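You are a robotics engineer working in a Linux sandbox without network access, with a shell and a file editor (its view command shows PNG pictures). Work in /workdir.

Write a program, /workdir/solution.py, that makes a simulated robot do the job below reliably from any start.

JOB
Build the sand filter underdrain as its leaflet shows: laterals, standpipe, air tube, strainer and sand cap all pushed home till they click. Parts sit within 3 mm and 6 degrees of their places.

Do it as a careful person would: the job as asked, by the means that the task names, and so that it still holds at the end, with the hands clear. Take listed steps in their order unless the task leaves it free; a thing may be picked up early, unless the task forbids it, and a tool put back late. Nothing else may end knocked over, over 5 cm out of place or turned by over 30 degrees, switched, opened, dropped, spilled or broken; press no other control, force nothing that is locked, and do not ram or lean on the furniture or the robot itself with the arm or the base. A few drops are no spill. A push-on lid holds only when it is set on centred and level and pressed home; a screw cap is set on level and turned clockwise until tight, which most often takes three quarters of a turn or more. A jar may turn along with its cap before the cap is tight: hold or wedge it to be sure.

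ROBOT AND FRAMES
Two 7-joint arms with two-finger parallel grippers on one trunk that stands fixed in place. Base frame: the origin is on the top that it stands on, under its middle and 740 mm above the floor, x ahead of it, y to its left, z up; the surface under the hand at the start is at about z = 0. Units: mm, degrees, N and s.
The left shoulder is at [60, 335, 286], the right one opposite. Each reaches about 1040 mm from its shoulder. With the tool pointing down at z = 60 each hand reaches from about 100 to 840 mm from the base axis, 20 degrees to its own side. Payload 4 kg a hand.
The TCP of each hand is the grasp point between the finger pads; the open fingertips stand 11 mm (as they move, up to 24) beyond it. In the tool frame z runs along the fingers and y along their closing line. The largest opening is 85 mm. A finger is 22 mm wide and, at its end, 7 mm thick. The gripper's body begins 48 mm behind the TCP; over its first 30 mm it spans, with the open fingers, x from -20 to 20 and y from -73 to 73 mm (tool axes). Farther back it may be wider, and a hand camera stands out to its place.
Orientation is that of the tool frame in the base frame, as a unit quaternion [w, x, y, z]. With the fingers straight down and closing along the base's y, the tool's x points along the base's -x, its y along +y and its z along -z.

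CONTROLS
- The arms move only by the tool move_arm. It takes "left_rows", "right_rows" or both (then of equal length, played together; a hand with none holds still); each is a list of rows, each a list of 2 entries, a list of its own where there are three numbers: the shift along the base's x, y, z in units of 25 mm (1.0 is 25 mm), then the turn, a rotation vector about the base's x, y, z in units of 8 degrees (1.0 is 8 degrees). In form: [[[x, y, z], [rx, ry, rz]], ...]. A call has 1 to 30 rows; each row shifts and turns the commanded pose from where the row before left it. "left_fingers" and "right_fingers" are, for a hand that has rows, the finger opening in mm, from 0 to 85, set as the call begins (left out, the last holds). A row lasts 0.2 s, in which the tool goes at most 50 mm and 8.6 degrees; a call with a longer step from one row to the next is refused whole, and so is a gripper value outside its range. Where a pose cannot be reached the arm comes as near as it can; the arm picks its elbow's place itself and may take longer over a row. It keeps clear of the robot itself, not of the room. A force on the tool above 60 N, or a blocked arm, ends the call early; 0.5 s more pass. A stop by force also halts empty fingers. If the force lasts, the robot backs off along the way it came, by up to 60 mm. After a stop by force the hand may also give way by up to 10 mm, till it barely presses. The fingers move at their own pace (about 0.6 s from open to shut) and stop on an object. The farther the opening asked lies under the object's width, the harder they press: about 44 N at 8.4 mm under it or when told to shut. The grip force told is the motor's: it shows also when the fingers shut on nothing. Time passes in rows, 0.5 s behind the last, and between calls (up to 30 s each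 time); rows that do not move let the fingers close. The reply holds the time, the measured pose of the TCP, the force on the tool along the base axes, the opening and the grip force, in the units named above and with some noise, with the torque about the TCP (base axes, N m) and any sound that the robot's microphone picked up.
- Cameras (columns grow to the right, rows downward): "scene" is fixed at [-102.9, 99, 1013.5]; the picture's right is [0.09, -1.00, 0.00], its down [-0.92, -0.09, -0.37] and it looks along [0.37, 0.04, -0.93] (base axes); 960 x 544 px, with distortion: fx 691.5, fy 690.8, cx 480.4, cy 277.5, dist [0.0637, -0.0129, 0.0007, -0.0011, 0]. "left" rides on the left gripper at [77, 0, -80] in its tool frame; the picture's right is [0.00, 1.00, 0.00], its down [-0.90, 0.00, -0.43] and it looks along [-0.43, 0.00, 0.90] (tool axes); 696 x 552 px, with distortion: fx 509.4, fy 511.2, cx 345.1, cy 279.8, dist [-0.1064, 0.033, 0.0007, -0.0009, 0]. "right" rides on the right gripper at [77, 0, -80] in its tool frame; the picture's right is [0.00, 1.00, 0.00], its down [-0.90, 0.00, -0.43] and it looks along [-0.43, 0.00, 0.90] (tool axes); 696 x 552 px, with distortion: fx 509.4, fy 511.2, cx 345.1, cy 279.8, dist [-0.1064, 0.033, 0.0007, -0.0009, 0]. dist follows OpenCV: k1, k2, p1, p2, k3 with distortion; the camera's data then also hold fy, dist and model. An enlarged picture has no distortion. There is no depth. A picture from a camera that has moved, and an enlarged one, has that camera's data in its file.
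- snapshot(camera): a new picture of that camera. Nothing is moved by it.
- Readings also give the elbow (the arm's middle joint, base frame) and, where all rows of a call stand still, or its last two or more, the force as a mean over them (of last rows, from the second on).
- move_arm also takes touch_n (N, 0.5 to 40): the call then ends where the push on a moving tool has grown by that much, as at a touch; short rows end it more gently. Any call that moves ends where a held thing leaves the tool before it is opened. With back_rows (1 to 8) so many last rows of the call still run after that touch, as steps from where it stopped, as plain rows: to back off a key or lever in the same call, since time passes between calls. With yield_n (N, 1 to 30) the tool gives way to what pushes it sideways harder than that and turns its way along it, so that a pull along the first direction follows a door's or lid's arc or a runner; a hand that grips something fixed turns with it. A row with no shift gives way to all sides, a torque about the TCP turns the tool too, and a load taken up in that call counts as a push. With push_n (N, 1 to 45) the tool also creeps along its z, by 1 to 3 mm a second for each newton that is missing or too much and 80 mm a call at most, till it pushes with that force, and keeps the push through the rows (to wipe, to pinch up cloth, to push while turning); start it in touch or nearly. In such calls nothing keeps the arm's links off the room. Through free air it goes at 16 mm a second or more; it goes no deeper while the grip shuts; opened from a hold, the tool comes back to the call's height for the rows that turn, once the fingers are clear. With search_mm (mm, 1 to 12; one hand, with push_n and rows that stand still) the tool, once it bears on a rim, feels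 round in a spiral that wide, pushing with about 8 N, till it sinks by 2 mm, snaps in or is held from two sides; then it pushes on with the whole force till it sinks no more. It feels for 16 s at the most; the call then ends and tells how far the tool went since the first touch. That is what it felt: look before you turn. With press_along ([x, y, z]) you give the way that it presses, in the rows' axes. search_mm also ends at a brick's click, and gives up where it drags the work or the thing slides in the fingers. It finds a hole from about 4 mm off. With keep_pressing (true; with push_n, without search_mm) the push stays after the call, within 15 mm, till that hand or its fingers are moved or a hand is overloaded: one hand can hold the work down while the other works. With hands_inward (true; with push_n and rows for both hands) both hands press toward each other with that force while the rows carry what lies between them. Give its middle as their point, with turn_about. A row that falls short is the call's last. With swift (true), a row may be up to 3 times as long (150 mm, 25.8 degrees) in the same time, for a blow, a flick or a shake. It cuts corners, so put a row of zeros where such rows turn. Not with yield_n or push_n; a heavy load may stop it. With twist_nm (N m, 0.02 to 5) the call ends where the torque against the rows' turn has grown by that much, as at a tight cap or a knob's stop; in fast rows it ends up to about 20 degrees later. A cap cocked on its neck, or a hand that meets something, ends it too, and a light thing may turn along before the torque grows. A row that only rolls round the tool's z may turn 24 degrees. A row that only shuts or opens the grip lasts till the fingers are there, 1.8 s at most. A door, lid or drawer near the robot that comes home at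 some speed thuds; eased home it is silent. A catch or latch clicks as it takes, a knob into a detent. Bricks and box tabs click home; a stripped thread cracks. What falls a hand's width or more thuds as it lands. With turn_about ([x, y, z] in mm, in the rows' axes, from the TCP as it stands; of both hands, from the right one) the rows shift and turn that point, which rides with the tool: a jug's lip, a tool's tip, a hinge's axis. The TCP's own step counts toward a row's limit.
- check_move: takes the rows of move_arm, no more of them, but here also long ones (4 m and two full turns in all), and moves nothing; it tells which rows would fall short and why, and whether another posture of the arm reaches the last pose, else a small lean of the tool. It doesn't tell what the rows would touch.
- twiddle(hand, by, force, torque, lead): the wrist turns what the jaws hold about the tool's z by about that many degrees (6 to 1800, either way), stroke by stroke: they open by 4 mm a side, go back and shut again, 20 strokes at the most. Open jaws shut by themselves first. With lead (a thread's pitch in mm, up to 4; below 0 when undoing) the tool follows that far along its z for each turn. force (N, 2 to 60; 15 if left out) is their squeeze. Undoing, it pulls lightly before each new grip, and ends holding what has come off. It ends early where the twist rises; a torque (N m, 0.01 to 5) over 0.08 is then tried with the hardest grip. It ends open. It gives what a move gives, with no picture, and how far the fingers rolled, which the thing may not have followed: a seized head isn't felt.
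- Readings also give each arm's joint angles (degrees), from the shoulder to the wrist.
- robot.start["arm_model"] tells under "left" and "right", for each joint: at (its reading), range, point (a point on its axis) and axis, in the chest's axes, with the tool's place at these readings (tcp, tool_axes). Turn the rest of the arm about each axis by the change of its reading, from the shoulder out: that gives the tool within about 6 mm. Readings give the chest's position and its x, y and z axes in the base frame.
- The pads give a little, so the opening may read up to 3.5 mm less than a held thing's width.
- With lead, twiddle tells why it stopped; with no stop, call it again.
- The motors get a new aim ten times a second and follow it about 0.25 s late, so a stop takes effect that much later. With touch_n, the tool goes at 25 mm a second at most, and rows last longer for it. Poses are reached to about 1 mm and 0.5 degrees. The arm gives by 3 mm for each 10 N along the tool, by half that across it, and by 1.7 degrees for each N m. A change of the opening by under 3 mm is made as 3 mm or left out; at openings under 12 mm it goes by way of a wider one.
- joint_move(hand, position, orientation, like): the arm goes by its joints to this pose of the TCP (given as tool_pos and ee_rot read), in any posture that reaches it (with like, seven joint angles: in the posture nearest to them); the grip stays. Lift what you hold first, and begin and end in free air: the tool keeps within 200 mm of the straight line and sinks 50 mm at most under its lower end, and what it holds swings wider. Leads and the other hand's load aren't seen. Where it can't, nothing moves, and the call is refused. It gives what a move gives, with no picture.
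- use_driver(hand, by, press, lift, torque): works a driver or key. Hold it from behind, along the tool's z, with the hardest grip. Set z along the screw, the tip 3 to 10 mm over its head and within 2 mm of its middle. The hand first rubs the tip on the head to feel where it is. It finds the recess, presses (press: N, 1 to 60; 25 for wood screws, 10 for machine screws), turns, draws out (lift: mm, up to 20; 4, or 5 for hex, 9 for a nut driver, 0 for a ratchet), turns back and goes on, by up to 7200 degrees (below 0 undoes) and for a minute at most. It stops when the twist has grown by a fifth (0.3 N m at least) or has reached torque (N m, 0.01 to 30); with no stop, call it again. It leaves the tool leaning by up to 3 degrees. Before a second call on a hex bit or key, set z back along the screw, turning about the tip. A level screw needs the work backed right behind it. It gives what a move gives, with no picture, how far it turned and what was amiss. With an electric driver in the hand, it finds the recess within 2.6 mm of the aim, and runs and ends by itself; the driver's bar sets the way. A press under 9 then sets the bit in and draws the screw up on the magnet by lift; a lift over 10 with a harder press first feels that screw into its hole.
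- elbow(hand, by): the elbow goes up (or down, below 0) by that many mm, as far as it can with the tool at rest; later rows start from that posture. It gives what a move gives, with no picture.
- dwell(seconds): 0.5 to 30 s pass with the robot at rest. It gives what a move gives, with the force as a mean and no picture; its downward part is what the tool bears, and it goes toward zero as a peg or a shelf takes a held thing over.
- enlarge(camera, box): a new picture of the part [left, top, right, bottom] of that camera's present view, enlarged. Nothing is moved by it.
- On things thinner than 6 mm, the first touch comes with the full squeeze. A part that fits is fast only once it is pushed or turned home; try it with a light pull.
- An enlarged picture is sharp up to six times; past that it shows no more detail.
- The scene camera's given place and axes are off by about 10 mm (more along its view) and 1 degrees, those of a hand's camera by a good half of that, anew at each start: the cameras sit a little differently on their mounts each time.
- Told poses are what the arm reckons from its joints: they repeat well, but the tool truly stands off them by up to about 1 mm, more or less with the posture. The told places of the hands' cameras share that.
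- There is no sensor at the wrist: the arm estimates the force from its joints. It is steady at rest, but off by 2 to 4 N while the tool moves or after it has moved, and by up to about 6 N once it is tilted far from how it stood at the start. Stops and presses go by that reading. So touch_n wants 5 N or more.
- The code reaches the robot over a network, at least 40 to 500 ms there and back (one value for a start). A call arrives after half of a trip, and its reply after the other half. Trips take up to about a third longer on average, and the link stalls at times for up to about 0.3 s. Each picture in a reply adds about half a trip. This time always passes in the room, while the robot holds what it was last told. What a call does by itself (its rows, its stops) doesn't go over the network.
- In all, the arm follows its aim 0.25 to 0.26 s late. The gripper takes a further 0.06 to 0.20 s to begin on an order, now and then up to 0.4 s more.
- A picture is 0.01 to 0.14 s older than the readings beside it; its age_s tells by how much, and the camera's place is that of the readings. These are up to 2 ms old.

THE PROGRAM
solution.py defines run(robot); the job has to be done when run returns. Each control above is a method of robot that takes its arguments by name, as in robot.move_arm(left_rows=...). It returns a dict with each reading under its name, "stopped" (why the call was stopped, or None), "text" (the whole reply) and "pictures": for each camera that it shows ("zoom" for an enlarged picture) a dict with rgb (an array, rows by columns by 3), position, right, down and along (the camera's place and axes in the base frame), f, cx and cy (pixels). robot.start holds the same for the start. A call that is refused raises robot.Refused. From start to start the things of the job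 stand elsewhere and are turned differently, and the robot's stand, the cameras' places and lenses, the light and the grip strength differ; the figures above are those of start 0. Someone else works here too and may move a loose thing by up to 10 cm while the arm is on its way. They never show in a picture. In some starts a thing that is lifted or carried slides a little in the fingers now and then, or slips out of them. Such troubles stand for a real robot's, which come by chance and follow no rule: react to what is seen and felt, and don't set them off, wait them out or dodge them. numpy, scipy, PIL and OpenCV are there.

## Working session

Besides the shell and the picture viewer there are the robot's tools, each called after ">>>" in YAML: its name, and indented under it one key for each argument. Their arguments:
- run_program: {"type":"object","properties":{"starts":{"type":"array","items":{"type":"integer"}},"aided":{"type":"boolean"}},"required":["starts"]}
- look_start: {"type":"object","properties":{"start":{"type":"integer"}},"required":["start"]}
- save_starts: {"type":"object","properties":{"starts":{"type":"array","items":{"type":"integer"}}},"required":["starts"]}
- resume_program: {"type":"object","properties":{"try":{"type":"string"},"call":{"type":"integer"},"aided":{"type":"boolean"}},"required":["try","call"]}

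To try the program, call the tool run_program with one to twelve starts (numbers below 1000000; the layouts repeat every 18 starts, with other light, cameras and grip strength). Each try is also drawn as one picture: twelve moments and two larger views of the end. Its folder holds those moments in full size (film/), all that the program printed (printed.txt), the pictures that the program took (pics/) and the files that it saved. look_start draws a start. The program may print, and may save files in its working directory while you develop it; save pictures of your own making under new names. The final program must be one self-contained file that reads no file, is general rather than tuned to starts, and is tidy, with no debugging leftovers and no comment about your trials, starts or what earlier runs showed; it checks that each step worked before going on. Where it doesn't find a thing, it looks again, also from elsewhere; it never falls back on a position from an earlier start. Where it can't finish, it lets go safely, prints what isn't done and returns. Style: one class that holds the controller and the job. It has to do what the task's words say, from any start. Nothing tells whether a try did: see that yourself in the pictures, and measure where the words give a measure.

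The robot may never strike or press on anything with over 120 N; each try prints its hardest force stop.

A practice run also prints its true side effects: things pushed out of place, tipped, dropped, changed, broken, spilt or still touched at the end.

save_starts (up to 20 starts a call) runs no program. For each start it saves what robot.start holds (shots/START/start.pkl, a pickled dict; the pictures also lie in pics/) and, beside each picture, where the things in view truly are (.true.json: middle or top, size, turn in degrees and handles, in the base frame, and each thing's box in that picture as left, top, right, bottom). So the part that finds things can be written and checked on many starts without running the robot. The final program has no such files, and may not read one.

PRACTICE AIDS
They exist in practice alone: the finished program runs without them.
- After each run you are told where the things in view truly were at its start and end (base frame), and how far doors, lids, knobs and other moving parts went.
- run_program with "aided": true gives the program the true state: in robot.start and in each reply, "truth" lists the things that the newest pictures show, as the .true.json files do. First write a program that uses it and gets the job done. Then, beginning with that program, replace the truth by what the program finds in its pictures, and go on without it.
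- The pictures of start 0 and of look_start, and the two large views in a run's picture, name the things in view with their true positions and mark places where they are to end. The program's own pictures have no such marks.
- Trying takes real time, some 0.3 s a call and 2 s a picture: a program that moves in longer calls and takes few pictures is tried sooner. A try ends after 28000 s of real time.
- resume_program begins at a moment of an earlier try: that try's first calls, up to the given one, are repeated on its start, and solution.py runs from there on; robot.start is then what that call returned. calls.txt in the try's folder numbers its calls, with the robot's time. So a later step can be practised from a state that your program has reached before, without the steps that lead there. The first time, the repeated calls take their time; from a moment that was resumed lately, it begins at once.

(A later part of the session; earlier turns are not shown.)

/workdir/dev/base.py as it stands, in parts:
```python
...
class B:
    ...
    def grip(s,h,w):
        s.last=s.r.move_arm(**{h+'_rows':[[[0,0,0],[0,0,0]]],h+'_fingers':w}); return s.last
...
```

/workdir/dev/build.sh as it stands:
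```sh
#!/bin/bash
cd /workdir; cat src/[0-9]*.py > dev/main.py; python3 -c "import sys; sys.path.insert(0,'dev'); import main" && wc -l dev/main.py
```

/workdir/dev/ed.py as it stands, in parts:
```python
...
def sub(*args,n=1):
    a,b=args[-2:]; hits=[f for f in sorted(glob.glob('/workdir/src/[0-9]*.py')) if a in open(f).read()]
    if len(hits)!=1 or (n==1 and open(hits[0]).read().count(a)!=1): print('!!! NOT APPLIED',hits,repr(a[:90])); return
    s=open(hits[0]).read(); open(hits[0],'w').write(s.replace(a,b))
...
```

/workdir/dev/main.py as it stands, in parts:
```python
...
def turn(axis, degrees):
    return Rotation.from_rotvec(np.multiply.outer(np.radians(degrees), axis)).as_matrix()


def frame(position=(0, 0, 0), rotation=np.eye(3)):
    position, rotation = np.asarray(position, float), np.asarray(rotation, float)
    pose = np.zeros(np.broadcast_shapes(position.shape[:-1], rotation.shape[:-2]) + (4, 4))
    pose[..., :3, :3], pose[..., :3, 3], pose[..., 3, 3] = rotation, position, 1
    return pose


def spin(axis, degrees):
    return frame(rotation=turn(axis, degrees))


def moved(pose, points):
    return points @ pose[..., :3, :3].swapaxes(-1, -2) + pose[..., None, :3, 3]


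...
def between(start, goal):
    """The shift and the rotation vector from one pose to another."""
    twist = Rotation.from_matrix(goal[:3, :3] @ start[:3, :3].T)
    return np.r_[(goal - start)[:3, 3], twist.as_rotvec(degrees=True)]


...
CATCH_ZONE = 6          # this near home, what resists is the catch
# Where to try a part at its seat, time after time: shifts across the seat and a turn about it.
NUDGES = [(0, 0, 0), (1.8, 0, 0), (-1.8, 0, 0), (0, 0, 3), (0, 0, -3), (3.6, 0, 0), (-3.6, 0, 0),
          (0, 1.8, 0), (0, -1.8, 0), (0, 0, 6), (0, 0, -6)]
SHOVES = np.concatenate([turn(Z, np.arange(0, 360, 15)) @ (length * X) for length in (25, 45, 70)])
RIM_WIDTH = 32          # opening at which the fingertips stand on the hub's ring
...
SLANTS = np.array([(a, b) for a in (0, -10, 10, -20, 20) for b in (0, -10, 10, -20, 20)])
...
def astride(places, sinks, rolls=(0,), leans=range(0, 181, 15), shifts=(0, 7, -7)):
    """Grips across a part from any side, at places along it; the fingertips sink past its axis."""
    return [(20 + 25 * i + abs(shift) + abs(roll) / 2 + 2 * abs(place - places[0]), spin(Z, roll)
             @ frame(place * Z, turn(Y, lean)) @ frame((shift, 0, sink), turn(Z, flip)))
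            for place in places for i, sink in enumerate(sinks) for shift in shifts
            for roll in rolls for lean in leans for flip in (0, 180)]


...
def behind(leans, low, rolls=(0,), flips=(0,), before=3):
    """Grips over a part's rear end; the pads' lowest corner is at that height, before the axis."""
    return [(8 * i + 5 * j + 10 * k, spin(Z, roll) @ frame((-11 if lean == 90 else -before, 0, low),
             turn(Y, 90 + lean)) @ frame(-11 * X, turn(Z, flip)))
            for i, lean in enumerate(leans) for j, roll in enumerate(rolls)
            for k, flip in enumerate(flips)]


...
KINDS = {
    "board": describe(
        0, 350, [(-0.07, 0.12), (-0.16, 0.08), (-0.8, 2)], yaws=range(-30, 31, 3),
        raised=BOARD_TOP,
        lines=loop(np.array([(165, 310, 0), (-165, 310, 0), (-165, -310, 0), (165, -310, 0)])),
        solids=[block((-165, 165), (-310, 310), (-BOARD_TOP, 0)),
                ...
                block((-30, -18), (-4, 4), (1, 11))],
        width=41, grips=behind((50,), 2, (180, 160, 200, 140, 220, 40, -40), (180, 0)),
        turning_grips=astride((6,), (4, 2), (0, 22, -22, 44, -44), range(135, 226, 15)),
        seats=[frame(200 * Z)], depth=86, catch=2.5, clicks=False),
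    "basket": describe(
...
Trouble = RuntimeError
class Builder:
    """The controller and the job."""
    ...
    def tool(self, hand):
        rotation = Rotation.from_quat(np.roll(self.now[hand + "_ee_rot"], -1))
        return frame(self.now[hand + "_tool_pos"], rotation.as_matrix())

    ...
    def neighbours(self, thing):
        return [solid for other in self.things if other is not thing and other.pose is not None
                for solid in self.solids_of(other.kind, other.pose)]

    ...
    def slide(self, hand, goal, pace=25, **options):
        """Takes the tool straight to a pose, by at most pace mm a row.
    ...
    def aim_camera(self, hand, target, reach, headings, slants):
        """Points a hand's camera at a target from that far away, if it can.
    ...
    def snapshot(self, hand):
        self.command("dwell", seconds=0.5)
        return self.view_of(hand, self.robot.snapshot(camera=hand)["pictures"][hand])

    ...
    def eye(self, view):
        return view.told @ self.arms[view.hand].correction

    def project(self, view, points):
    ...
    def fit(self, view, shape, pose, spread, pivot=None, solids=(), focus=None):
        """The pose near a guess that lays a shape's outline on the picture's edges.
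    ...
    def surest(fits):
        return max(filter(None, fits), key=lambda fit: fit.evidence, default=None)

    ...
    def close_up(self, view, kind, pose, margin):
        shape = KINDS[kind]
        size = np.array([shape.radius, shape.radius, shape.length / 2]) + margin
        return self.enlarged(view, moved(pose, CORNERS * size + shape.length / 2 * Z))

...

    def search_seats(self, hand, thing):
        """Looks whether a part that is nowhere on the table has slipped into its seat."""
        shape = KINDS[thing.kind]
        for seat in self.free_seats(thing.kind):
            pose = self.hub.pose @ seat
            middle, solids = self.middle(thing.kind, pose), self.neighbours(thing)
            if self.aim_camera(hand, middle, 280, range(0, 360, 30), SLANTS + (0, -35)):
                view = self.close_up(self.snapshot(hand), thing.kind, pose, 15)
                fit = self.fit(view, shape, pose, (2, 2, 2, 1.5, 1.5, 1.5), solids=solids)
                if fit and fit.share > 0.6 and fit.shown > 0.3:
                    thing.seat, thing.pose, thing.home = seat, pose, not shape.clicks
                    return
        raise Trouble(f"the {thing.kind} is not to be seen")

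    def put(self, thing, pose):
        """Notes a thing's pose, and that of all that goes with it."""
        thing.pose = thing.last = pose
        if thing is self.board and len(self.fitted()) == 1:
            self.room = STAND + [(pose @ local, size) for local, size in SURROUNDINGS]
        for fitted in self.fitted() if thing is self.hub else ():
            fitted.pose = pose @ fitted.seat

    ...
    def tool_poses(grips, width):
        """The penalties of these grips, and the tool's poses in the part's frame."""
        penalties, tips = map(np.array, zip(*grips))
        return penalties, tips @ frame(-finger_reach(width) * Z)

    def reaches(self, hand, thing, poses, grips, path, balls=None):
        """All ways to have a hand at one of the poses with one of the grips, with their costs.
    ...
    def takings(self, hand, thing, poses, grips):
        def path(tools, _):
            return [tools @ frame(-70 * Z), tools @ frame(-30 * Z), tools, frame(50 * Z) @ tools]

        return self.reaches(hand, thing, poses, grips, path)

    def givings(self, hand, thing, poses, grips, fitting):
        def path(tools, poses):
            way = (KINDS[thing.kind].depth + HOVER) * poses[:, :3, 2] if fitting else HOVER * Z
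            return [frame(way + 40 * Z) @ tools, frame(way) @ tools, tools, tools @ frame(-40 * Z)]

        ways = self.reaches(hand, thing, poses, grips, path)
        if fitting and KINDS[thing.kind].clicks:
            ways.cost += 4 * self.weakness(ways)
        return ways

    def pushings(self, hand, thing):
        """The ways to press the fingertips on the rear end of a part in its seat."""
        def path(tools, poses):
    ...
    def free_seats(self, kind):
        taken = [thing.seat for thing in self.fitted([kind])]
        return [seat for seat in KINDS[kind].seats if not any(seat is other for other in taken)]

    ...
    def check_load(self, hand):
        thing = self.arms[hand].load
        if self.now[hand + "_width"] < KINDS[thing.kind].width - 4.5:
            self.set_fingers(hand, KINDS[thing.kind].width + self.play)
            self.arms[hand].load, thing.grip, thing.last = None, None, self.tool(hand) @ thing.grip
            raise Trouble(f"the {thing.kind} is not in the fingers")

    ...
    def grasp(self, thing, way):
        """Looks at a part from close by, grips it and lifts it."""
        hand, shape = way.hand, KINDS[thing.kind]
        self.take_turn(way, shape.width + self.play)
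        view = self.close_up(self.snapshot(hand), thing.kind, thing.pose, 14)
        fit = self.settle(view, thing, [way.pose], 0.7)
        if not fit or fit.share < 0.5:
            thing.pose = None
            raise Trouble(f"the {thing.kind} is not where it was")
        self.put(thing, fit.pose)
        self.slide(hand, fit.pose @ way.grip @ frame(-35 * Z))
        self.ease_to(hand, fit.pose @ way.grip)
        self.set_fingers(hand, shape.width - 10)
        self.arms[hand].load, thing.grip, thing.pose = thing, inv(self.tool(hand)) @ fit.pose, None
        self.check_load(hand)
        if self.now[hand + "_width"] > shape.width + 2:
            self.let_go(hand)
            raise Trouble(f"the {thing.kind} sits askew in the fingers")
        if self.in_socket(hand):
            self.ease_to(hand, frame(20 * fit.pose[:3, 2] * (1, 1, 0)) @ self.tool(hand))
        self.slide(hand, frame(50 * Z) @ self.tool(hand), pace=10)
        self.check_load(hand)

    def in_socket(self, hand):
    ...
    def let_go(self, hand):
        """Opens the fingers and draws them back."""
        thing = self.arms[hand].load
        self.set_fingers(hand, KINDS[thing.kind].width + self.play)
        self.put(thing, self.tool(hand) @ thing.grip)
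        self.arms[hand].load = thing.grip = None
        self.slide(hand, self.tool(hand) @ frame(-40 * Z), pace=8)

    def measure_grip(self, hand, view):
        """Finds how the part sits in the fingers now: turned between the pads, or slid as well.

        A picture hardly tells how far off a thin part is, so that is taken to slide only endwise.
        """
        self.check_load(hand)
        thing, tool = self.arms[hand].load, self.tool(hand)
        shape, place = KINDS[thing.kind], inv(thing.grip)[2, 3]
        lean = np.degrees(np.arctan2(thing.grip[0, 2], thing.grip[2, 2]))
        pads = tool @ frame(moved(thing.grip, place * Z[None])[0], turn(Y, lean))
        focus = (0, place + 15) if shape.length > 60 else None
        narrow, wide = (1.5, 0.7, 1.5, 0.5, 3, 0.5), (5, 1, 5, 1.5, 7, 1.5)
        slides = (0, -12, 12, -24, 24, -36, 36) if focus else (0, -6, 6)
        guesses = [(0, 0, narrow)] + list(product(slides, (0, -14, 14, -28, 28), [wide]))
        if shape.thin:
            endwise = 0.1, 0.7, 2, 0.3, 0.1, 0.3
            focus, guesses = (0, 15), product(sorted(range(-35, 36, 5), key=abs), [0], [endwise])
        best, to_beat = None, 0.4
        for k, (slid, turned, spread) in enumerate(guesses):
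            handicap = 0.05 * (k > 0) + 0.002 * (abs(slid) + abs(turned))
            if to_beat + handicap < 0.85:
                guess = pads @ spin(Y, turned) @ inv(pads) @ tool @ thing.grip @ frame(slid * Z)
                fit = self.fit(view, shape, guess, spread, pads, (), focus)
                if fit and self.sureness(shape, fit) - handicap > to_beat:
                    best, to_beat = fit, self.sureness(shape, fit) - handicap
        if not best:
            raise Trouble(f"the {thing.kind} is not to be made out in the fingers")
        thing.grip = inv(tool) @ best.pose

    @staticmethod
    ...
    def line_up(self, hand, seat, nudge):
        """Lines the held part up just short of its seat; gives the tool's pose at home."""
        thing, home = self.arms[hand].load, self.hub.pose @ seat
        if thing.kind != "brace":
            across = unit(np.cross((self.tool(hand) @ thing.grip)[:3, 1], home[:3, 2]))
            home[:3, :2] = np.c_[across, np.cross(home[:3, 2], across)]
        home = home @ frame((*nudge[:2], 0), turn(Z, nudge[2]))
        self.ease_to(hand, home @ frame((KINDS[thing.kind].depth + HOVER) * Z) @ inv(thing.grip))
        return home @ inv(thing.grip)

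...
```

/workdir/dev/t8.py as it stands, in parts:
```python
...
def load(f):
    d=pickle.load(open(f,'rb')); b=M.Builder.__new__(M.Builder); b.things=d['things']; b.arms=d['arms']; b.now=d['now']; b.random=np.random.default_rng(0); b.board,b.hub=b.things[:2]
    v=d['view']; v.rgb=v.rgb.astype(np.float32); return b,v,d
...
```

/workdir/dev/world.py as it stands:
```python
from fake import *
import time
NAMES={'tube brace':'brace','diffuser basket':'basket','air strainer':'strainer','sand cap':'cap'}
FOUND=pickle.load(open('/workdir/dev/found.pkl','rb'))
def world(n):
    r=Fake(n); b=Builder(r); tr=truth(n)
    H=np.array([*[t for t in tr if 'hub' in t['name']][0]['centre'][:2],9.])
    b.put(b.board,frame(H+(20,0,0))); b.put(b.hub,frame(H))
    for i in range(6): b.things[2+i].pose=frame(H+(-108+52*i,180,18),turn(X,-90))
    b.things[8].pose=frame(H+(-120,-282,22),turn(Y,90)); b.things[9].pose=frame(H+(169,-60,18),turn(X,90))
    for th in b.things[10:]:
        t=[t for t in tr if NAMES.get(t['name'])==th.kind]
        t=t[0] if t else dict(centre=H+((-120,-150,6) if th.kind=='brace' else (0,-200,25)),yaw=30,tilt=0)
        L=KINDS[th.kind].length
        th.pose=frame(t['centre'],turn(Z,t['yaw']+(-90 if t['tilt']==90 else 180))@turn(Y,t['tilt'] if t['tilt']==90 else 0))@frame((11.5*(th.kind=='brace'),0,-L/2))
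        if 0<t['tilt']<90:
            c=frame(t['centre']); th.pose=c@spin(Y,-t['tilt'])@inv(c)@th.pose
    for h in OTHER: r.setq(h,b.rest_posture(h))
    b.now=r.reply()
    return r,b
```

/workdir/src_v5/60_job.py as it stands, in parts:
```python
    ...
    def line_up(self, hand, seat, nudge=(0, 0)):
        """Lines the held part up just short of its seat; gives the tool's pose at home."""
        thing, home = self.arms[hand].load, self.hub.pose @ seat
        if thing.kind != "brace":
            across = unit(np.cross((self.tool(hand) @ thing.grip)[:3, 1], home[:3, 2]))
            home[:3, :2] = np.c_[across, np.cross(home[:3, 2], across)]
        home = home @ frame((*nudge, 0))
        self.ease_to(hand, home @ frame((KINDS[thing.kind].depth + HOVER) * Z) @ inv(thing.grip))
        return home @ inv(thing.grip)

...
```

```bash
cd /workdir; for d in runs/033_start* runs/038_start*; do python3 - $d <<'E'
import sys,glob,os
d=sys.argv[1]
c=sorted([os.path.basename(f)[:-4] for f in glob.glob(d+'/pics/*.png')],key=lambda s:int(s.split('_')[0]))
# runs of snapshots after the last zooms
groups=[];n=0
for x in c:
    if 'zoom' in x: groups.append(n); n=0
    else: n+=1
groups.append(n)
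print(os.path.basename(d),int(d.split('start')[1])%18,[g for g in groups if g][-12:])
E
done; awk '/fit_part brace/{p=1} /fit_part basket/{p=0} p' runs/034_start308/log.txt | cut -c1-260; awk '/fit_part brace/{p=1} /fit_part basket/{p=0} p' runs/029_start218/log.txt | cut -c1-260
```

```text
033_start303 15 [4, 4, 4, 4, 6, 4, 4, 4, 4, 3, 4, 2]
033_start306 0 [1, 1, 4, 4, 6, 4, 4, 4, 4, 4, 4, 2]
033_start307 1 [4, 3, 1, 4, 4, 6, 4, 4, 4, 4, 6, 2]
033_start308 2 [1, 3, 3, 4, 4, 4, 5, 12, 10, 4, 4, 2]
033_start310 4 [4, 6, 4, 1, 1, 3, 5, 4, 4, 4, 4, 2]
033_start311 5 [1, 4, 4, 4, 4, 1, 1, 3, 4, 4, 4, 2]
033_start312 6 [1, 4, 1, 1, 4, 4, 4, 4, 3, 4, 4, 2]
033_start314 8 [3, 1, 3, 1, 6, 6, 4, 4, 4, 4, 4, 2]
033_start315 9 [3, 1, 3, 1, 4, 6, 4, 4, 4, 4, 4, 2]
033_start316 10 [1, 3, 4, 4, 4, 4, 4, 4, 4, 3, 4, 2]
033_start317 11 [1, 3, 1, 4, 6, 4, 4, 4, 4, 3, 4, 2]
033_start319 13 [3, 1, 3, 1, 4, 6, 4, 4, 4, 4, 4, 2]
038_start615 3 [4, 4, 4, 4, 4, 6, 4, 4, 4, 4, 4, 2]
038_start616 4 [3, 1, 3, 1, 4, 6, 4, 4, 4, 4, 4, 2]
038_start619 7 [1, 3, 1, 4, 6, 4, 4, 3, 4, 4, 4, 2]
038_start624 12 [1, 3, 2, 1, 4, 6, 4, 4, 4, 4, 4, 2]
038_start625 13 [3, 1, 3, 1, 4, 6, 4, 4, 4, 4, 4, 2]
038_start626 14 [5, 1, 3, 1, 4, 6, 4, 4, 4, 4, 4, 2]
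038_start628 16 [4, 4, 5, 1, 4, 4, 3, 4, 4, 3, 4, 2]
038_start629 17 [1, 3, 1, 4, 4, 6, 4, 4, 4, 4, 4, 2]
038_start630 0 [4, 3, 1, 4, 4, 4, 4, 4, 4, 4, 4, 2]
038_start631 1 [4, 4, 4, 4, 4, 6, 4, 4, 4, 4, 6, 2]
038_start632 2 [3, 1, 4, 4, 4, 15, 2, 4, 14, 4, 4, 2]
038_start635 5 [3, 1, 3, 1, 4, 4, 4, 4, 4, 4, 4, 2]
 780 1137.7 fit_part brace
 780 1137.7 grasp brace left cost 140 lean 50 q[ 92  55 -25  82  49  83  26]
 797 1166.5   settle brace 0.82 1.00 [ 152.8 -120.4    8.5] [0. 0. 1.] err [-1.5  0.5 -0.6] tilt 0.4/0
 803 1175.2   lifted w 40.9
 807 1183.7 insert left [  0.   0. 200.]
 809 1184.8   grip [0.89, 0.9] d [-0.6 -0.7  0.   0.1 -0.2  0. ] err [0.6 0.  0.6] tilt 0.5/1
 809 1184.8   seat [0.77] d [-0.5  0.1  0.2 -0.   0.1 -0.3] err [-0.5 -0.2  0.2] tilt 0.1/0
 814 1190.6   grip [0.9, 0.9] d [ 0.3 -0.4 -0.2 -0.1  0.   0.2] err [ 0.  -0.2  0.3] tilt 0.3/0
 814 1190.6   seat [0.75] d [ 0.1  0.3 -0.  -0.   0.  -0.1] err [-0.5 -0.1  0.2] tilt 0.1/0
 850 1227.4   drive brace v left silent end -0.1/10 str 61 : 86.3/2(0.4,3) 85.4/1(0.5,3) 84.2/0(0.8,3) -0.1/8(0.5,2) -0.1/10(0.5,3) 2.3/-0(0.3,2)
 852 1230.3 ==== next_move
 856 1235.5   track 0.94 0.61 0.81 0.75 0.97 hub [270.6  61.4   9. ] lost []
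 812 1448.7 fit_part brace
 812 1448.7 grasp brace left cost 142 lean 50 q[ 92  55 -25  82  49  83  26]
 827 1476.2   settle brace 0.81 1.00 [ 150.1 -117.1    9. ] [-0.  0.  1.] err [-0.1  1.9  0.1] tilt 0.1/0
 833 1486.6   lifted w 41.0
 837 1496.3 insert left [  0.   0. 200.]
 839 1497.6   grip [0.9, 0.91] d [ 0.  -0.2  0.2  0.1  0.1  0.3] err [ 0.4  0.3 -0.3] tilt 0.3/0
 839 1497.6   seat [0.76] d [-0.4  1.5 -0.2  0.   0.1 -0.1] err [-1.2  0.7 -0.2] tilt 0.1/0
 844 1504.5   grip [0.91, 0.92] d [-0.3 -0.1  0.2  0.1 -0.   0.2] err [-0.4  0.1 -0.5] tilt 0.3/0
 844 1504.5   seat [0.76] d [-0.3 -0.2 -0.1  0.1  0.  -0.1] err [-1.5  0.7 -0.3] tilt 0.2/0
 872 1540.1   drive brace v left silent end 0.0/11 str 61 : 86.7/-1(0.5,1) 83.8/-1(0.4,1) 0.1/6(0.6,1) 0.1/11(0.6,1) 1.0/-0(0.7,0)
 874 1543.6 ==== next_move
 878 1549.3   track 0.92 0.63 0.84 0.82 0.98 hub [266.2  65.1   9. ] lost []
```

```bash
cd /workdir; ls runs/034_start308/pics | grep png | sort -n | awk -F_ '$1>790 && $1<900' | tr '\n' ' '; python3 - <<'E'
import cv2,glob,os,json,numpy as np
def pics(run): return sorted([f for f in glob.glob(f'runs/{run}/pics/*.png')],key=lambda s:int(os.path.basename(s).split('_')[0]))
good=[f for f in pics('034_start308') if 'left' in f and abs(json.load(open(f[:-3]+'json'))['along'][2]+0.37)<0.05]
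print(good)
fs=good[:2]+['runs/033_start308/pics/856_left.png','runs/033_start308/pics/861_left.png']
ims=[]
for f in fs:
    print(f,{k:v for k,v in json.load(open(f[:-3]+'json')).items() if k in('position','along','right')})
    im=cv2.imread(f)[60:460,200:500]; im=cv2.resize(im,None,fx=1.3,fy=1.3,interpolation=cv2.INTER_CUBIC); cv2.putText(im,f[5:17]+f[-13:-4],(5,18),0,0.6,(0,255,255),2); ims.append(im)
cv2.imwrite('/tmp/a.png',np.hstack([ims[0],ims[2],ims[1],ims[3]]))
E
```

```text
797_right.png 798_zoom.png 812_right.png 817_right.png 840_right.png 856_left.png 857_zoom.png 869_left.png 874_left.png ['runs/034_start308/pics/869_left.png', 'runs/034_start308/pics/874_left.png', 'runs/034_start308/pics/923_left.png', 'runs/034_start308/pics/935_left.png', 'runs/034_start308/pics/940_left.png']
runs/034_start308/pics/869_left.png {'position': [362.5, 137.8, 381.1], 'right': [0.6395, -0.7687, -0.0032], 'along': [-0.702, -0.5822, -0.4101]}
runs/034_start308/pics/874_left.png {'position': [363.0, 138.3, 341.5], 'right': [0.639, -0.7693, -0.0088], 'along': [-0.7019, -0.5783, -0.4158]}
runs/033_start308/pics/856_left.png {'position': [359.2, 139.7, 381.6], 'right': [0.6609, -0.7505, -0.0024], 'along': [-0.6838, -0.6007, -0.4142]}
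runs/033_start308/pics/861_left.png {'position': [362.1, 141.9, 333.6], 'right': [0.6577, -0.7533, -0.0004], 'along': [-0.7015, -0.6122, -0.3649]}
```

View /tmp/a.png

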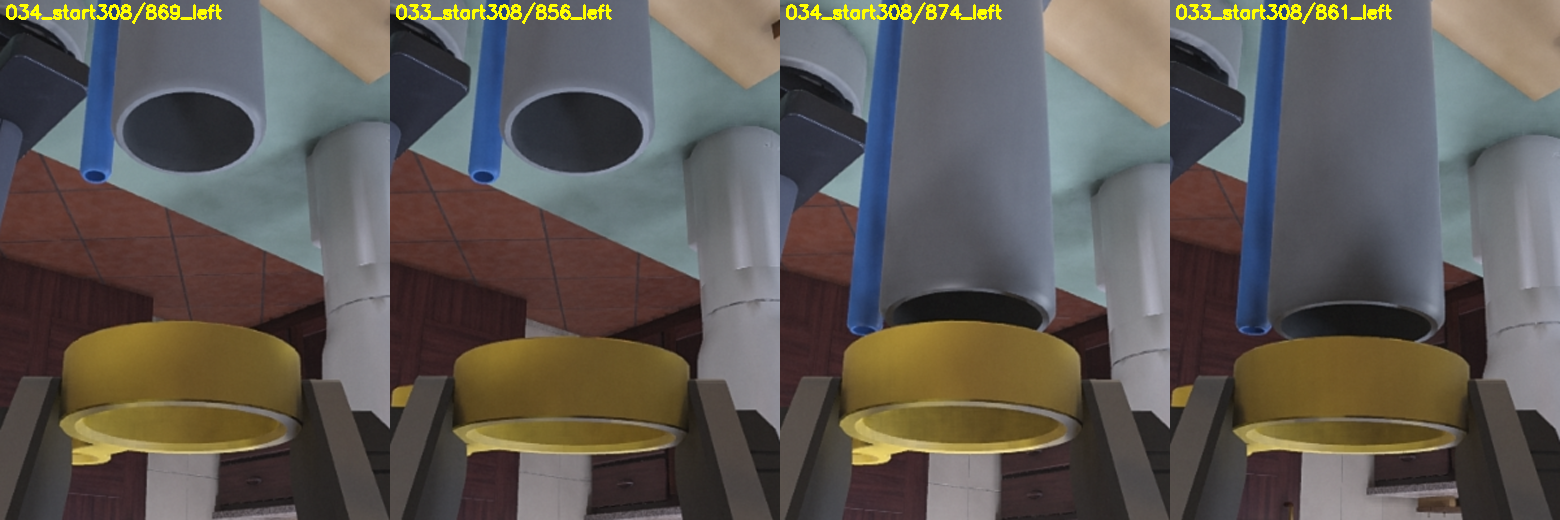

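```bash
cd /workdir/dev; cat t10.py | head -50; cat fake.py | head -40; ls ../runs/034_start308/dbg/*.pkl | grep -v state | tail -8
```

```text
"""measure_grip on stored views: t10.py [perturb] files"""
from world import *
import sys,time
from harness import NAMES as N2
r,b=world(0)
def test(f,slid=0,turned=0):
    d=pickle.load(open(f,'rb')); b.things,b.arms,b.now=d['things'],d['arms'],d['now']; hand=d['hand']; th=b.arms[hand].load
    if th is None or not d['truth']: return
    v=d['view']; v.rgb=v.rgb.astype(np.float32); b.check_load=lambda h:None; sh=KINDS[th.kind]
    place=inv(th.grip)[2,3]; lean=np.degrees(np.arctan2(th.grip[0,2],th.grip[2,2])); pads=frame(moved(th.grip,place*Z[None])[0],turn(Y,lean))
    th.grip=pads@spin(Y,turned)@inv(pads)@th.grip@frame(slid*Z)
    fits=[]; fit=Builder.fit
    def logged(*a,**k):
        x=fit(b,*a,**k); fits.append(x); return x
    b.fit=logged; t0=time.time()
    try: b.measure_grip(hand,v); ok='ok  '
    except Trouble: ok='FAIL'
    pose=d['tool']@th.grip; c=moved(pose,np.array([[-11.5*(th.kind=='brace'),0,sh.length/2]]))[0]
    ts=[t for t in d['truth'] if t['name']==N2[th.kind] and 'centre' in t]
    if not ts: return
    t=min(ts,key=lambda t:norm(t['centre']-c)); e=norm(c-t['centre']); te=np.degrees(np.arccos(np.clip(pose[2,2],-1,1)))-t['tilt']
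    s=sorted([round(float(x.share),2) for x in fits if x],reverse=True)
    print(ok,f[8:],th.kind,slid,turned,f'err {e:.1f} tilt {te:.1f} n{len(fits)}',s[:6],f'{time.time()-t0:.1f}s','WRONG'*bool(ok!='FAIL' and (e>3 or abs(te)>4)),flush=True)
if __name__=='__main__':
    if sys.argv[1]=='p':
        g=np.random.default_rng(int(sys.argv[2])); fs=sorted(glob.glob('../runs/03*/dbg/[0-9]*.pkl'))
        for f in g.choice(fs,int(sys.argv[3])):
            k=[a.load.kind for a in pickle.load(open(f,'rb'))['arms'].values() if a.load]
            if not k: continue
            L=KINDS[k[0]].length
            test(f,int(g.uniform(-30,30) if L>60 else g.uniform(-7,7)),0 if k[0]=='air tube' else int(g.uniform(-22,22)))
    else:
        for f in sys.argv[1:]: test(f)
"""kinematic stand-in for the robot, for planner tests"""
import pickle, json, glob, numpy as np, copy
import main as M
from main import *
np.set_printoptions(precision=1, suppress=True, linewidth=170)
def truth(s):
    d={}
    for f in sorted(glob.glob(f'/workdir/shots/{s}/pics/*.true.json')):
        for t in json.load(open(f))['things']:
            d.setdefault((t['name'],tuple(t['centre'])),t)
    return list(d.values())
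class Fake:
    class Refused(Exception): pass
    def __init__(s,n):
        s.start=pickle.load(open(f'/workdir/shots/{n}/start.pkl','rb')); s.state={k:v for k,v in s.start.items() if k!='pictures'}
        s.k=Builder(s); s.t=0; s.calls=0
    def setq(s,h,q):
        T=s.k.forward(h,np.array([q],float))[0][0]
        s.state[h+'_joint angles']=list(q); s.state[h+'_tool_pos']=T[:3,3].tolist(); s.state[h+'_ee_rot']=np.roll(Rotation.from_matrix(T[:3,:3]).as_quat(),1).tolist()
    def reply(s):
        s.calls+=1; s.state['stopped']=None; s.state['time_s']=s.t; s.k.now=dict(s.state); return dict(s.state)
    def joint_move(s,hand,position,orientation,like):
        s.t+=0.9+np.abs(np.array(like)-s.state[hand+'_joint angles']).max()/20; s.setq(hand,like); return s.reply()
    def dwell(s,seconds): s.t+=seconds; return s.reply()
    def move_arm(s,**kw):
        for h in OTHER:
            if h+'_fingers' in kw: s.state[h+'_width']=kw[h+'_fingers']
            q=np.array(s.state[h+'_joint angles'],float); T=s.k.forward(h,q[None])[0][0]
            for sh,r in kw.get(h+'_rows',[]):
                T=frame(T[:3,3]+25*np.array(sh),Rotation.from_rotvec(8*np.array(r),degrees=True).as_matrix()@T[:3,:3]); q=s.k.follow(h,q[None],T[None])[0][0]; s.t+=0.2
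            s.setq(h,q)
        s.t+=0.7; return s.reply()
../runs/034_start308/dbg/0809.pkl
../runs/034_start308/dbg/0814.pkl
../runs/034_start308/dbg/0874.pkl
../runs/034_start308/dbg/0878.pkl
../runs/034_start308/dbg/0935.pkl
../runs/034_start308/dbg/0940.pkl
../runs/034_start308/dbg/0978.pkl
../runs/034_start308/dbg/0983.pkl
```

```bash
cd /workdir/dev; cat > t21.py <<'E'
from world import *
import sys
r,b=world(0)
def load(pic=None):
    d=pickle.load(open('../runs/034_start308/dbg/0809.pkl','rb')); b.things,b.arms,b.now=d['things'],d['arms'],d['now']; b.check_load=lambda h:None
    v=d['view']; v.rgb=(v.rgb if pic is None else cv2.imread(pic)[:,:,::-1]).astype(np.float32); return d,v,b.arms['left'].load
def draw(v,f):
    img=np.ascontiguousarray(v.rgb[:,:,::-1].astype(np.uint8))
    for p,k in zip(b.project(v,moved(f.pose,f.points)),f.hits): cv2.circle(img,tuple(np.rint(p*16).astype(int)),12,(0,255,0) if k>0.4 else (0,0,255),-1,cv2.LINE_AA,4)
    return cv2.resize(img[280:460,190:500],None,fx=2,fy=2,interpolation=cv2.INTER_CUBIC)
rows=[]
for pic in (None,'../runs/033_start308/pics/856_left.png','../runs/033_start308/pics/976_left.png','../runs/038_start632/pics/1077_left.png'):
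    d,v,th=load(pic); g0=th.grip.copy(); fits=[]; b.fit=lambda *a,**k:(fits.append(Builder.fit(b,*a,**k)),fits[-1])[1]
    b.measure_grip('left',v); f=[x for x in fits if x and np.allclose(x.pose,d['tool']@th.grip,atol=0.05)][0]
    print(pic,'now',between(np.eye(4),inv(g0)@th.grip),round(f.share,2),[round(float(x.share),2) for x in fits if x]); a=draw(v,f); res=[]
    for roll in range(-20,21,5):
        p=d['tool']@th.grip@spin(Z,roll); x=Builder.fit(b,v,KINDS['brace'],p,(1.5,1.5,1.5,2,2,2),p)
        res.append(x); print('   ',roll,between(np.eye(4),inv(d['tool']@g0)@x.pose),round(x.share,3),len(x.hits),round(x.evidence,1))
    rows.append(np.hstack([a,draw(v,max(res,key=lambda x:x.share))]))
cv2.imwrite('/tmp/a.png',np.vstack(rows))
E
OMP_NUM_THREADS=1 python3 t21.py
```

```text
None now [-0.8  0.2  0.4 -0.1  0.2 -0.1] 0.89 [0.89]
    -20 [ -0.8   0.2   0.4  -0.1   0.2 -20. ] 0.905 481 149.6
    -15 [ -0.8   0.2   0.4  -0.1   0.2 -16. ] 0.907 473 147.9
    -10 [ -0.8   0.2   0.4  -0.1   0.2 -11.1] 0.913 473 149.8
    -5 [-0.9  0.2  0.4 -0.1  0.2 -4.3] 0.865 508 143.9
    0 [-0.8  0.2  0.4 -0.1  0.2 -0.3] 0.898 519 158.7
    5 [-0.8  0.2  0.4 -0.1  0.1  4.3] 0.852 531 145.9
    10 [-0.8  0.2  0.4 -0.   0.2 13.4] 0.813 554 137.4
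    15 [-0.8  0.2  0.4 -0.   0.2 13.9] 0.819 546 137.7
    20 [-0.9  0.2  0.4 -0.   0.2 19.1] 0.772 599 131.6
../runs/033_start308/pics/856_left.png now [-1.6 -0.5  1.3  2.  -2.1 -0. ] 0.84 [0.84]
    -20 [ -1.8  -0.6   1.3   2.3  -1.7 -19.2] 0.88 417 123.0
    -15 [ -1.8  -0.6   1.3   2.2  -1.8 -13.3] 0.901 412 127.5
    -10 [-1.8 -0.6  1.3  2.1 -1.9 -9.9] 0.872 414 119.9
    -5 [-1.8 -0.6  1.2  2.1 -2.  -5.7] 0.845 411 111.5
    0 [-1.8 -0.6  1.2  2.  -2.1 -1.7] 0.826 419 108.2
    5 [-1.8 -0.6  1.3  1.8 -2.2  6.6] 0.811 453 112.4
    10 [-1.7 -0.6  1.2  1.8 -2.6 10.7] 0.727 458 87.0
    15 [-1.6 -0.6  1.1  1.8 -2.9 13.7] 0.658 469 67.0
    20 [-1.6 -0.6  1.1  1.7 -2.9 18.2] 0.638 488 62.9
../runs/033_start308/pics/976_left.png now [-2.5 -1.   1.8 -2.   4.1 -0.1] 0.81 [0.81]
    -20 [ -2.5  -1.    1.8  -2.6   3.9 -20.1] 0.884 530 157.9
    -15 [ -2.5  -1.    1.8  -2.4   4.  -15.1] 0.886 529 158.6
    -10 [-2.5 -1.   1.8 -2.2  4.1 -9.8] 0.878 534 157.1
    -5 [-2.5 -1.   1.8 -2.   4.1 -5.4] 0.848 555 151.9
    0 [-2.5 -1.   1.8 -1.9  4.2 -1.2] 0.831 574 150.4
    5 [-2.6 -1.1  1.8 -1.5  4.4  7.6] 0.799 623 149.3
    10 [-2.5 -1.   1.8 -1.5  4.4  8. ] 0.792 629 147.9
    15 [-2.6 -1.   1.8 -1.3  4.5 13.3] 0.759 648 137.5
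    20 [-2.5 -1.   1.8 -1.2  4.5 17.4] 0.72 686 127.4
../runs/038_start632/pics/1077_left.png now [ 0.1 -0.9  4.3  0.9 -2.2  0.1] 0.53 [0.53, 0.53, 0.4, 0.47, 0.4, 0.41, 0.53, 0.39, 0.53, 0.38, 0.41, 0.53, 0.54, 0.39, 0.39, 0.43]
    -20 [ -1.8  -5.6   3.7   2.5  -1.4 -21.5] 0.467 376 4.3
    -15 [ -2.1  -5.1   3.6   1.6  -2.  -15.1] 0.537 386 22.9
    -10 [-0.3 -1.3  4.1  0.9 -2.3 -9.9] 0.582 386 34.8
    -5 [-2.  -5.1  3.6  1.3 -2.3 -6.3] 0.532 411 23.1
    0 [-1.9 -5.1  3.7  1.1 -2.7 -0.2] 0.516 421 19.0
    5 [-0.7 -2.8  3.8  0.  -3.2  3.3] 0.471 435 6.1
    10 [-0.8 -2.9  3.9  0.2 -3.2  9.8] 0.485 445 10.5
    15 [-0.1 -0.9  5.4  2.6 -6.6 14.7] 0.455 375 1.4
    20 [ 0.6 -1.4  5.5  2.1 -6.9 20. ] 0.48 394 8.1
```

View /tmp/a.png

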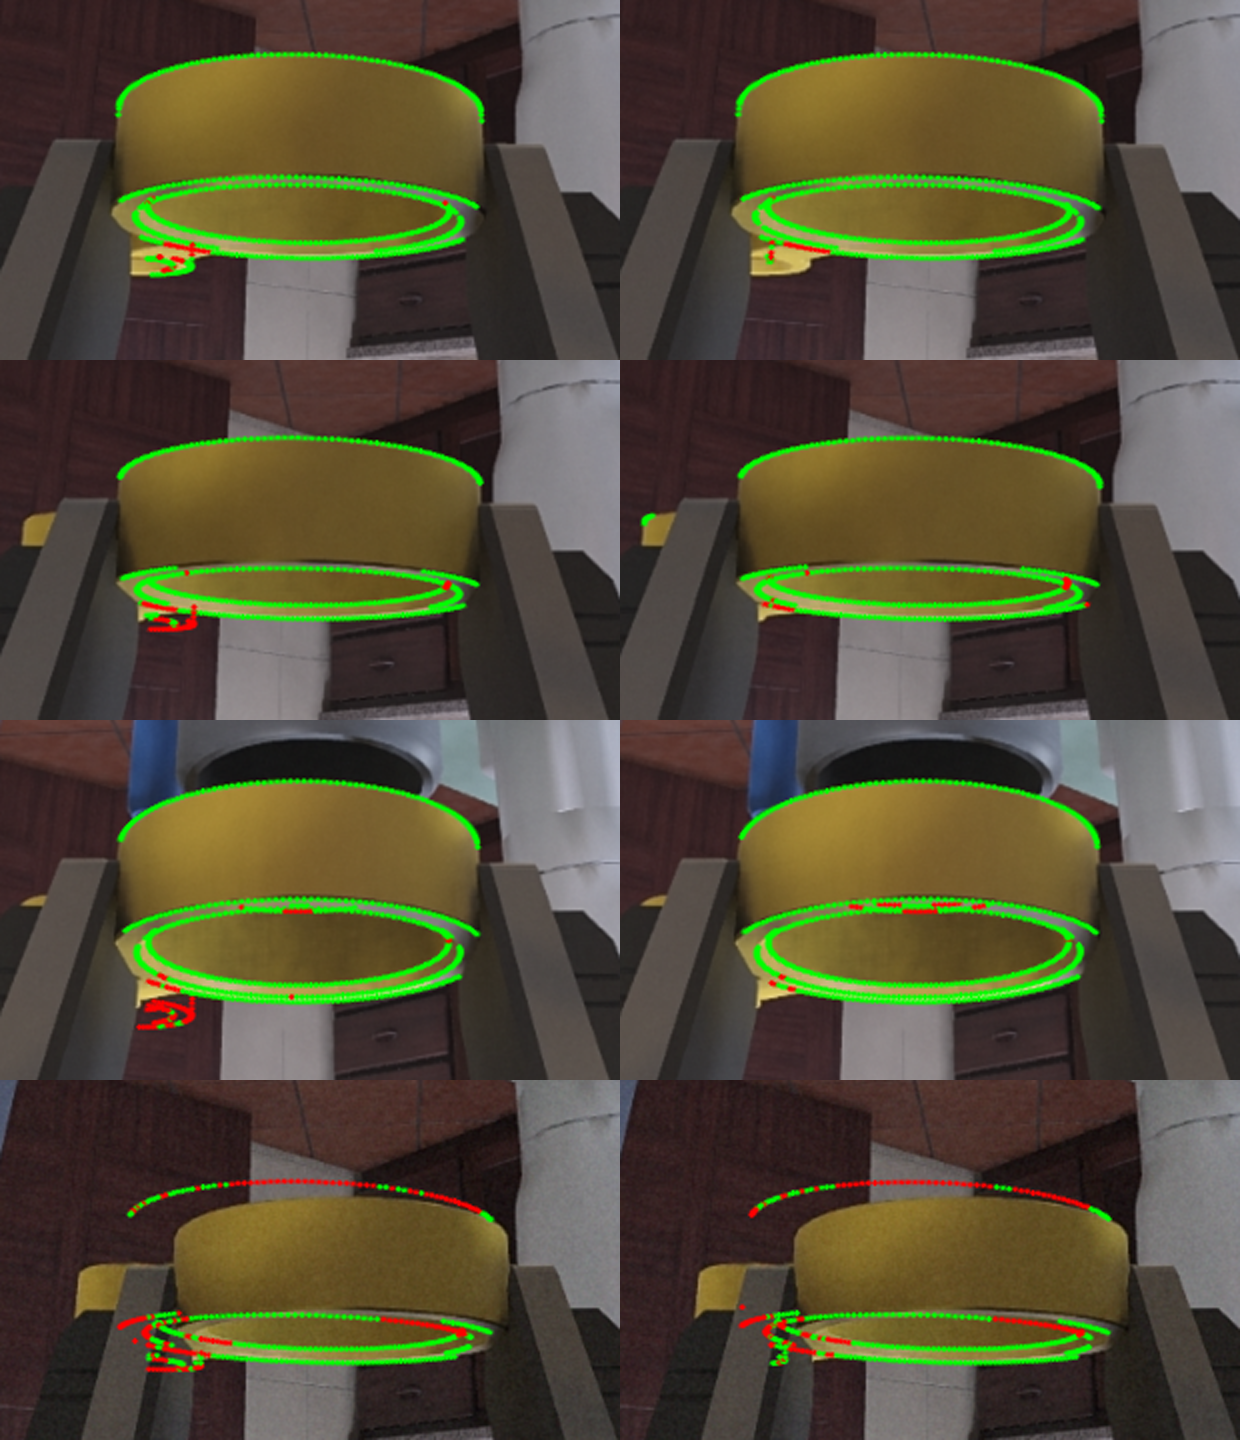

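```bash
cd /workdir/dev; cat ed.py; python3 - <<'E'
from ed import *
sub('''# Where to try a part at its seat, time after time: shifts across the seat and a turn about it.
NUDGES = [(0, 0, 0), (1.8, 0, 0), (-1.8, 0, 0), (0, 0, 3), (0, 0, -3), (3.6, 0, 0), (-3.6, 0, 0),
          (0, 1.8, 0), (0, -1.8, 0), (0, 0, 6), (0, 0, -6)]
''','''# Where to try a part at its seat, time after time: shifts across the seat.
NUDGES = [(0, 0), (1.8, 0), (-1.8, 0), (3.6, 0), (-3.6, 0), (0, 1.8), (0, -1.8)]
''')
sub("home = home @ frame((*nudge[:2], 0), turn(Z, nudge[2]))","home = home @ frame((*nudge, 0))")
sub('''        width=41, grips=behind((50,), 2, (180, 160, 200, 140, 220, 40, -40), (180, 0)),
        turning_grips=astride((6,), (4, 2), (0, 22, -22, 44, -44), range(135, 226, 15)),
''','''        width=41, grips=behind((50,), 2, (180, 160, 200, 140, 220), (180,)),
        turning_grips=(behind((50,), 2, (180, 140, 220, 40, -40), (0, 180))
                       + astride((6,), (4, 2), (0, 22, -22, 44, -44), range(135, 226, 15))),
''')
sub('''        thing.grip = inv(tool) @ best.pose
''','''        if thing.kind == "brace":
            best = self.rolled(view, best.pose, range(-36, 37, 12)) or best
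        thing.grip = inv(tool) @ best.pose
''')
between('''    def search_seats(self, hand, thing):''','''    def put(self, thing, pose):''','''    def rolled(self, view, pose, rolls, solids=()):
        """The best fit of the brace, whose ring looks the same wherever its eye has swung to."""
        spread = 1, 1, 1, 1, 1, 5
        return self.surest(self.fit(view, KINDS["brace"], guess, spread, guess, solids)
                           for guess in pose @ spin(Z, rolls))

    def search_seats(self, hand, thing):
        """Looks whether a part is in its seat; a brace with its eye beside the tube is not."""
        shape = KINDS[thing.kind]
        for seat in self.free_seats(thing.kind):
            pose = self.hub.pose @ seat
            middle, solids = self.middle(thing.kind, pose), self.neighbours(thing)
            if not self.aim_camera(hand, middle, 280, range(0, 360, 30), SLANTS + (0, -35)):
                continue
            view = self.close_up(self.snapshot(hand), thing.kind, pose, 25)
            fit = self.fit(view, shape, pose, (2, 2, 2, 1.5, 1.5, 1.5), solids=solids)
            if fit and thing.kind == "brace":
                fit = self.rolled(view, fit.pose, range(-72, 73, 12), solids)
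            if fit and fit.share > 0.6 and fit.shown > 0.3:
                if norm(between(pose, fit.pose)[3:]) > 12:
                    self.put(thing, fit.pose)
                    raise Trouble(f"the {thing.kind} sits askew on its seat")
                thing.seat, thing.pose, thing.home = seat, pose, not shape.clicks
                return
        raise Trouble(f"the {thing.kind} is not to be seen")

''')
sub('''        self.let_go(hand)
        thing.seat, thing.pose = seat, self.hub.pose @ seat
''','''        self.let_go(hand)
        if thing.kind == "brace":
            return self.search_seats(hand, thing)
        thing.seat, thing.pose = seat, self.hub.pose @ seat
''')
sub('''        self.slide(hand, frame(50 * Z) @ self.tool(hand), pace=10)
        self.check_load(hand)
''','''        self.slide(hand, frame(self.lift(thing, fit.pose) * Z) @ self.tool(hand), pace=10)
        self.check_load(hand)
''')
sub('''        def path(tools, _):
            return [tools @ frame(-70 * Z), tools @ frame(-30 * Z), tools, frame(50 * Z) @ tools]

        return self.reaches(hand, thing, poses, grips, path)
''','''        def path(tools, poses):
            lifted = frame(np.outer(self.lift(thing, poses), Z)) @ tools
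            return [tools @ frame(-70 * Z), tools @ frame(-30 * Z), tools, lifted]

        return self.reaches(hand, thing, poses, grips, path)

    @staticmethod
    def lift(thing, poses):
        """How far to lift a part clear of its neighbours, or of the standpipe that it hangs on."""
        return np.where(poses[..., 2, 3] > 150, KINDS[thing.kind].depth + 20, 50)
''')
E
cd ..; bash dev/build.sh; cd dev; python3 - <<'E'
from world import *
sh=KINDS['brace']; pen,G=Builder.tool_poses(sh.grips,sh.width)
print([(g@[77,0,-80,1])[:3].round() for g in G])
E
sed -n '/def search_seats/,/def put/p' main.py; cat p2.py; ls ../runs/0{29,32,34,37}*/dbg/[0-9]*.pkl | wc -l
```

```text
import glob
def sub(*args,n=1):
    a,b=args[-2:]; hits=[f for f in sorted(glob.glob('/workdir/src/[0-9]*.py')) if a in open(f).read()]
    if len(hits)!=1 or (n==1 and open(hits[0]).read().count(a)!=1): print('!!! NOT APPLIED',hits,repr(a[:90])); return
    s=open(hits[0]).read(); open(hits[0],'w').write(s.replace(a,b))
def between(a,b,new):
    f,=[f for f in glob.glob('/workdir/src/[0-9]*.py') if a in open(f).read()]
    s=open(f).read(); i=s.index(a); j=s.index(b,i); open(f,'w').write(s[:i]+new+s[j:])
H,MO,C,A,S,F,P,J='00_head.py 10_models.py 20_class.py 30_arm.py 40_sight.py 45_find.py 50_plan.py 60_job.py'.split()
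1848 dev/main.py
[array([  2.,  -0., 137.]), array([  2.,  -1., 137.]), array([  2.,   1., 137.]), array([  1.,  -1., 137.]), array([  1.,   1., 137.])]
    def search_seats(self, hand, thing):
        """Looks whether a part is in its seat; a brace with its eye beside the tube is not."""
        shape = KINDS[thing.kind]
        for seat in self.free_seats(thing.kind):
            pose = self.hub.pose @ seat
            middle, solids = self.middle(thing.kind, pose), self.neighbours(thing)
            if not self.aim_camera(hand, middle, 280, range(0, 360, 30), SLANTS + (0, -35)):
                continue
            view = self.close_up(self.snapshot(hand), thing.kind, pose, 25)
            fit = self.fit(view, shape, pose, (2, 2, 2, 1.5, 1.5, 1.5), solids=solids)
            if fit and thing.kind == "brace":
                fit = self.rolled(view, fit.pose, range(-72, 73, 12), solids)
            if fit and fit.share > 0.6 and fit.shown > 0.3:
                if norm(between(pose, fit.pose)[3:]) > 12:
                    self.put(thing, fit.pose)
                    raise Trouble(f"the {thing.kind} sits askew on its seat")
                thing.seat, thing.pose, thing.home = seat, pose, not shape.clicks
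                return
        raise Trouble(f"the {thing.kind} is not to be seen")

    def put(self, thing, pose):
from world import *
import sys
def dry(n,weak):
    r,b=world(n); log=[]
    def grasp(thing,way):
        b.take_turn(way,KINDS[thing.kind].width+b.play); thing.last=way.pose
        b.slide(way.hand,way.pose@way.grip); b.set_fingers(way.hand,KINDS[thing.kind].width)
        b.arms[way.hand].load,thing.grip,thing.pose=thing,inv(way.grip),None; b.slide(way.hand,frame(50*Z)@b.tool(way.hand))
        log.append(f"{thing.kind[:5]}:{way.hand[0]}{np.degrees(np.arcsin(-way.grip[2,2])):.0f}/{way.cost:.0f}"+'T'*(b.play<10))
    def drive(hand,home,axis,depth,limit):
        b.slide(hand,home); st=b.strength(hand,b.joints(hand)[None],axis[None])[0]; th=b.arms[hand].load
        if not th: log.append(f"p:{hand[0]}{np.degrees(np.arcsin(np.clip(-b.tool(hand)[:3,2]@axis,-1,1))):.0f}")
        log[-1]+=(f">{np.degrees(np.arctan2(axis[1],axis[0]))%360:.0f}" if axis[2]<.5 else '')+f"({min(st,99):.0f})"+('WEAK' if axis[2]<.5 and not held[0] else '')
        b.clicked=not th or (not weak and limit>20 and (axis[2]>.5 or held[0])); held[0]=0; return 0,50
    held=[0]; hh=b.hold_hub
    def hold_hub(h,o): hh(h,o); held[0]=1
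    b.hold_hub=hold_hub
    pd=b.put_down
    def put_down(hand,g,p):
        th=b.arms[hand].load; pd(hand,g,p); log[-1]+=f">P{(th.pose-b.hub.pose)[:2,3].round().astype(int)}"
    b.grasp,b.drive,b.put_down=grasp,drive,put_down
    b.measure_grip=b.measure_seat=lambda *a:None; b.snapshot=lambda h:None
    b.look_over=lambda h:(b.rest(OTHER[h]),b.aim_camera(h,np.array(VIEWPOINTS[0][0]),560,(0,20,-20),SLANTS))
    rt=b.route
    def route(hand,goal):
        try: return rt(hand,goal)
        except Trouble:
            import traceback; ends=np.array([b.joints(hand),goal]); g=b.gaps(hand,ends,b.carried_balls(hand),b.solids())
            print('NOWAY',[f.name for f in traceback.extract_stack()[-5:-1]],hand,ends.round(),g.min(1),g.argmin(1),b.forward(hand,ends)[0][:,:3,3],b.forward(hand,ends)[0][:,:3,2],'other',b.joints(OTHER[hand]).round(),b.tool(OTHER[hand])[:3,3])
            print(b.gaps(hand,np.linspace(*ends,20),b.carried_balls(hand),b.solids()).min(1)); raise
    b.route=route
    t0=time.time()
    for _ in range(35):
        if not b.pending(): break
        try: b.next_move()
        except Trouble as e: log.append("TROUBLE "+str(e)); pickle.dump({k:v for k,v in b.__dict__.items() if not callable(v) and k!='robot'},open(f'/tmp/tr{n}.pkl','wb')); b.setbacks+=2; b.shunned+=[b.chosen] if b.chosen else []; assert b.setbacks<7
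        else: b.setbacks,b.shunned=0,[]
    print(n,f'sim {r.t:.0f} cpu {time.time()-t0:.0f}',' '.join(log),flush=True)
for n in map(int,sys.argv[2:]): dry(n,int(sys.argv[1]))
631
```

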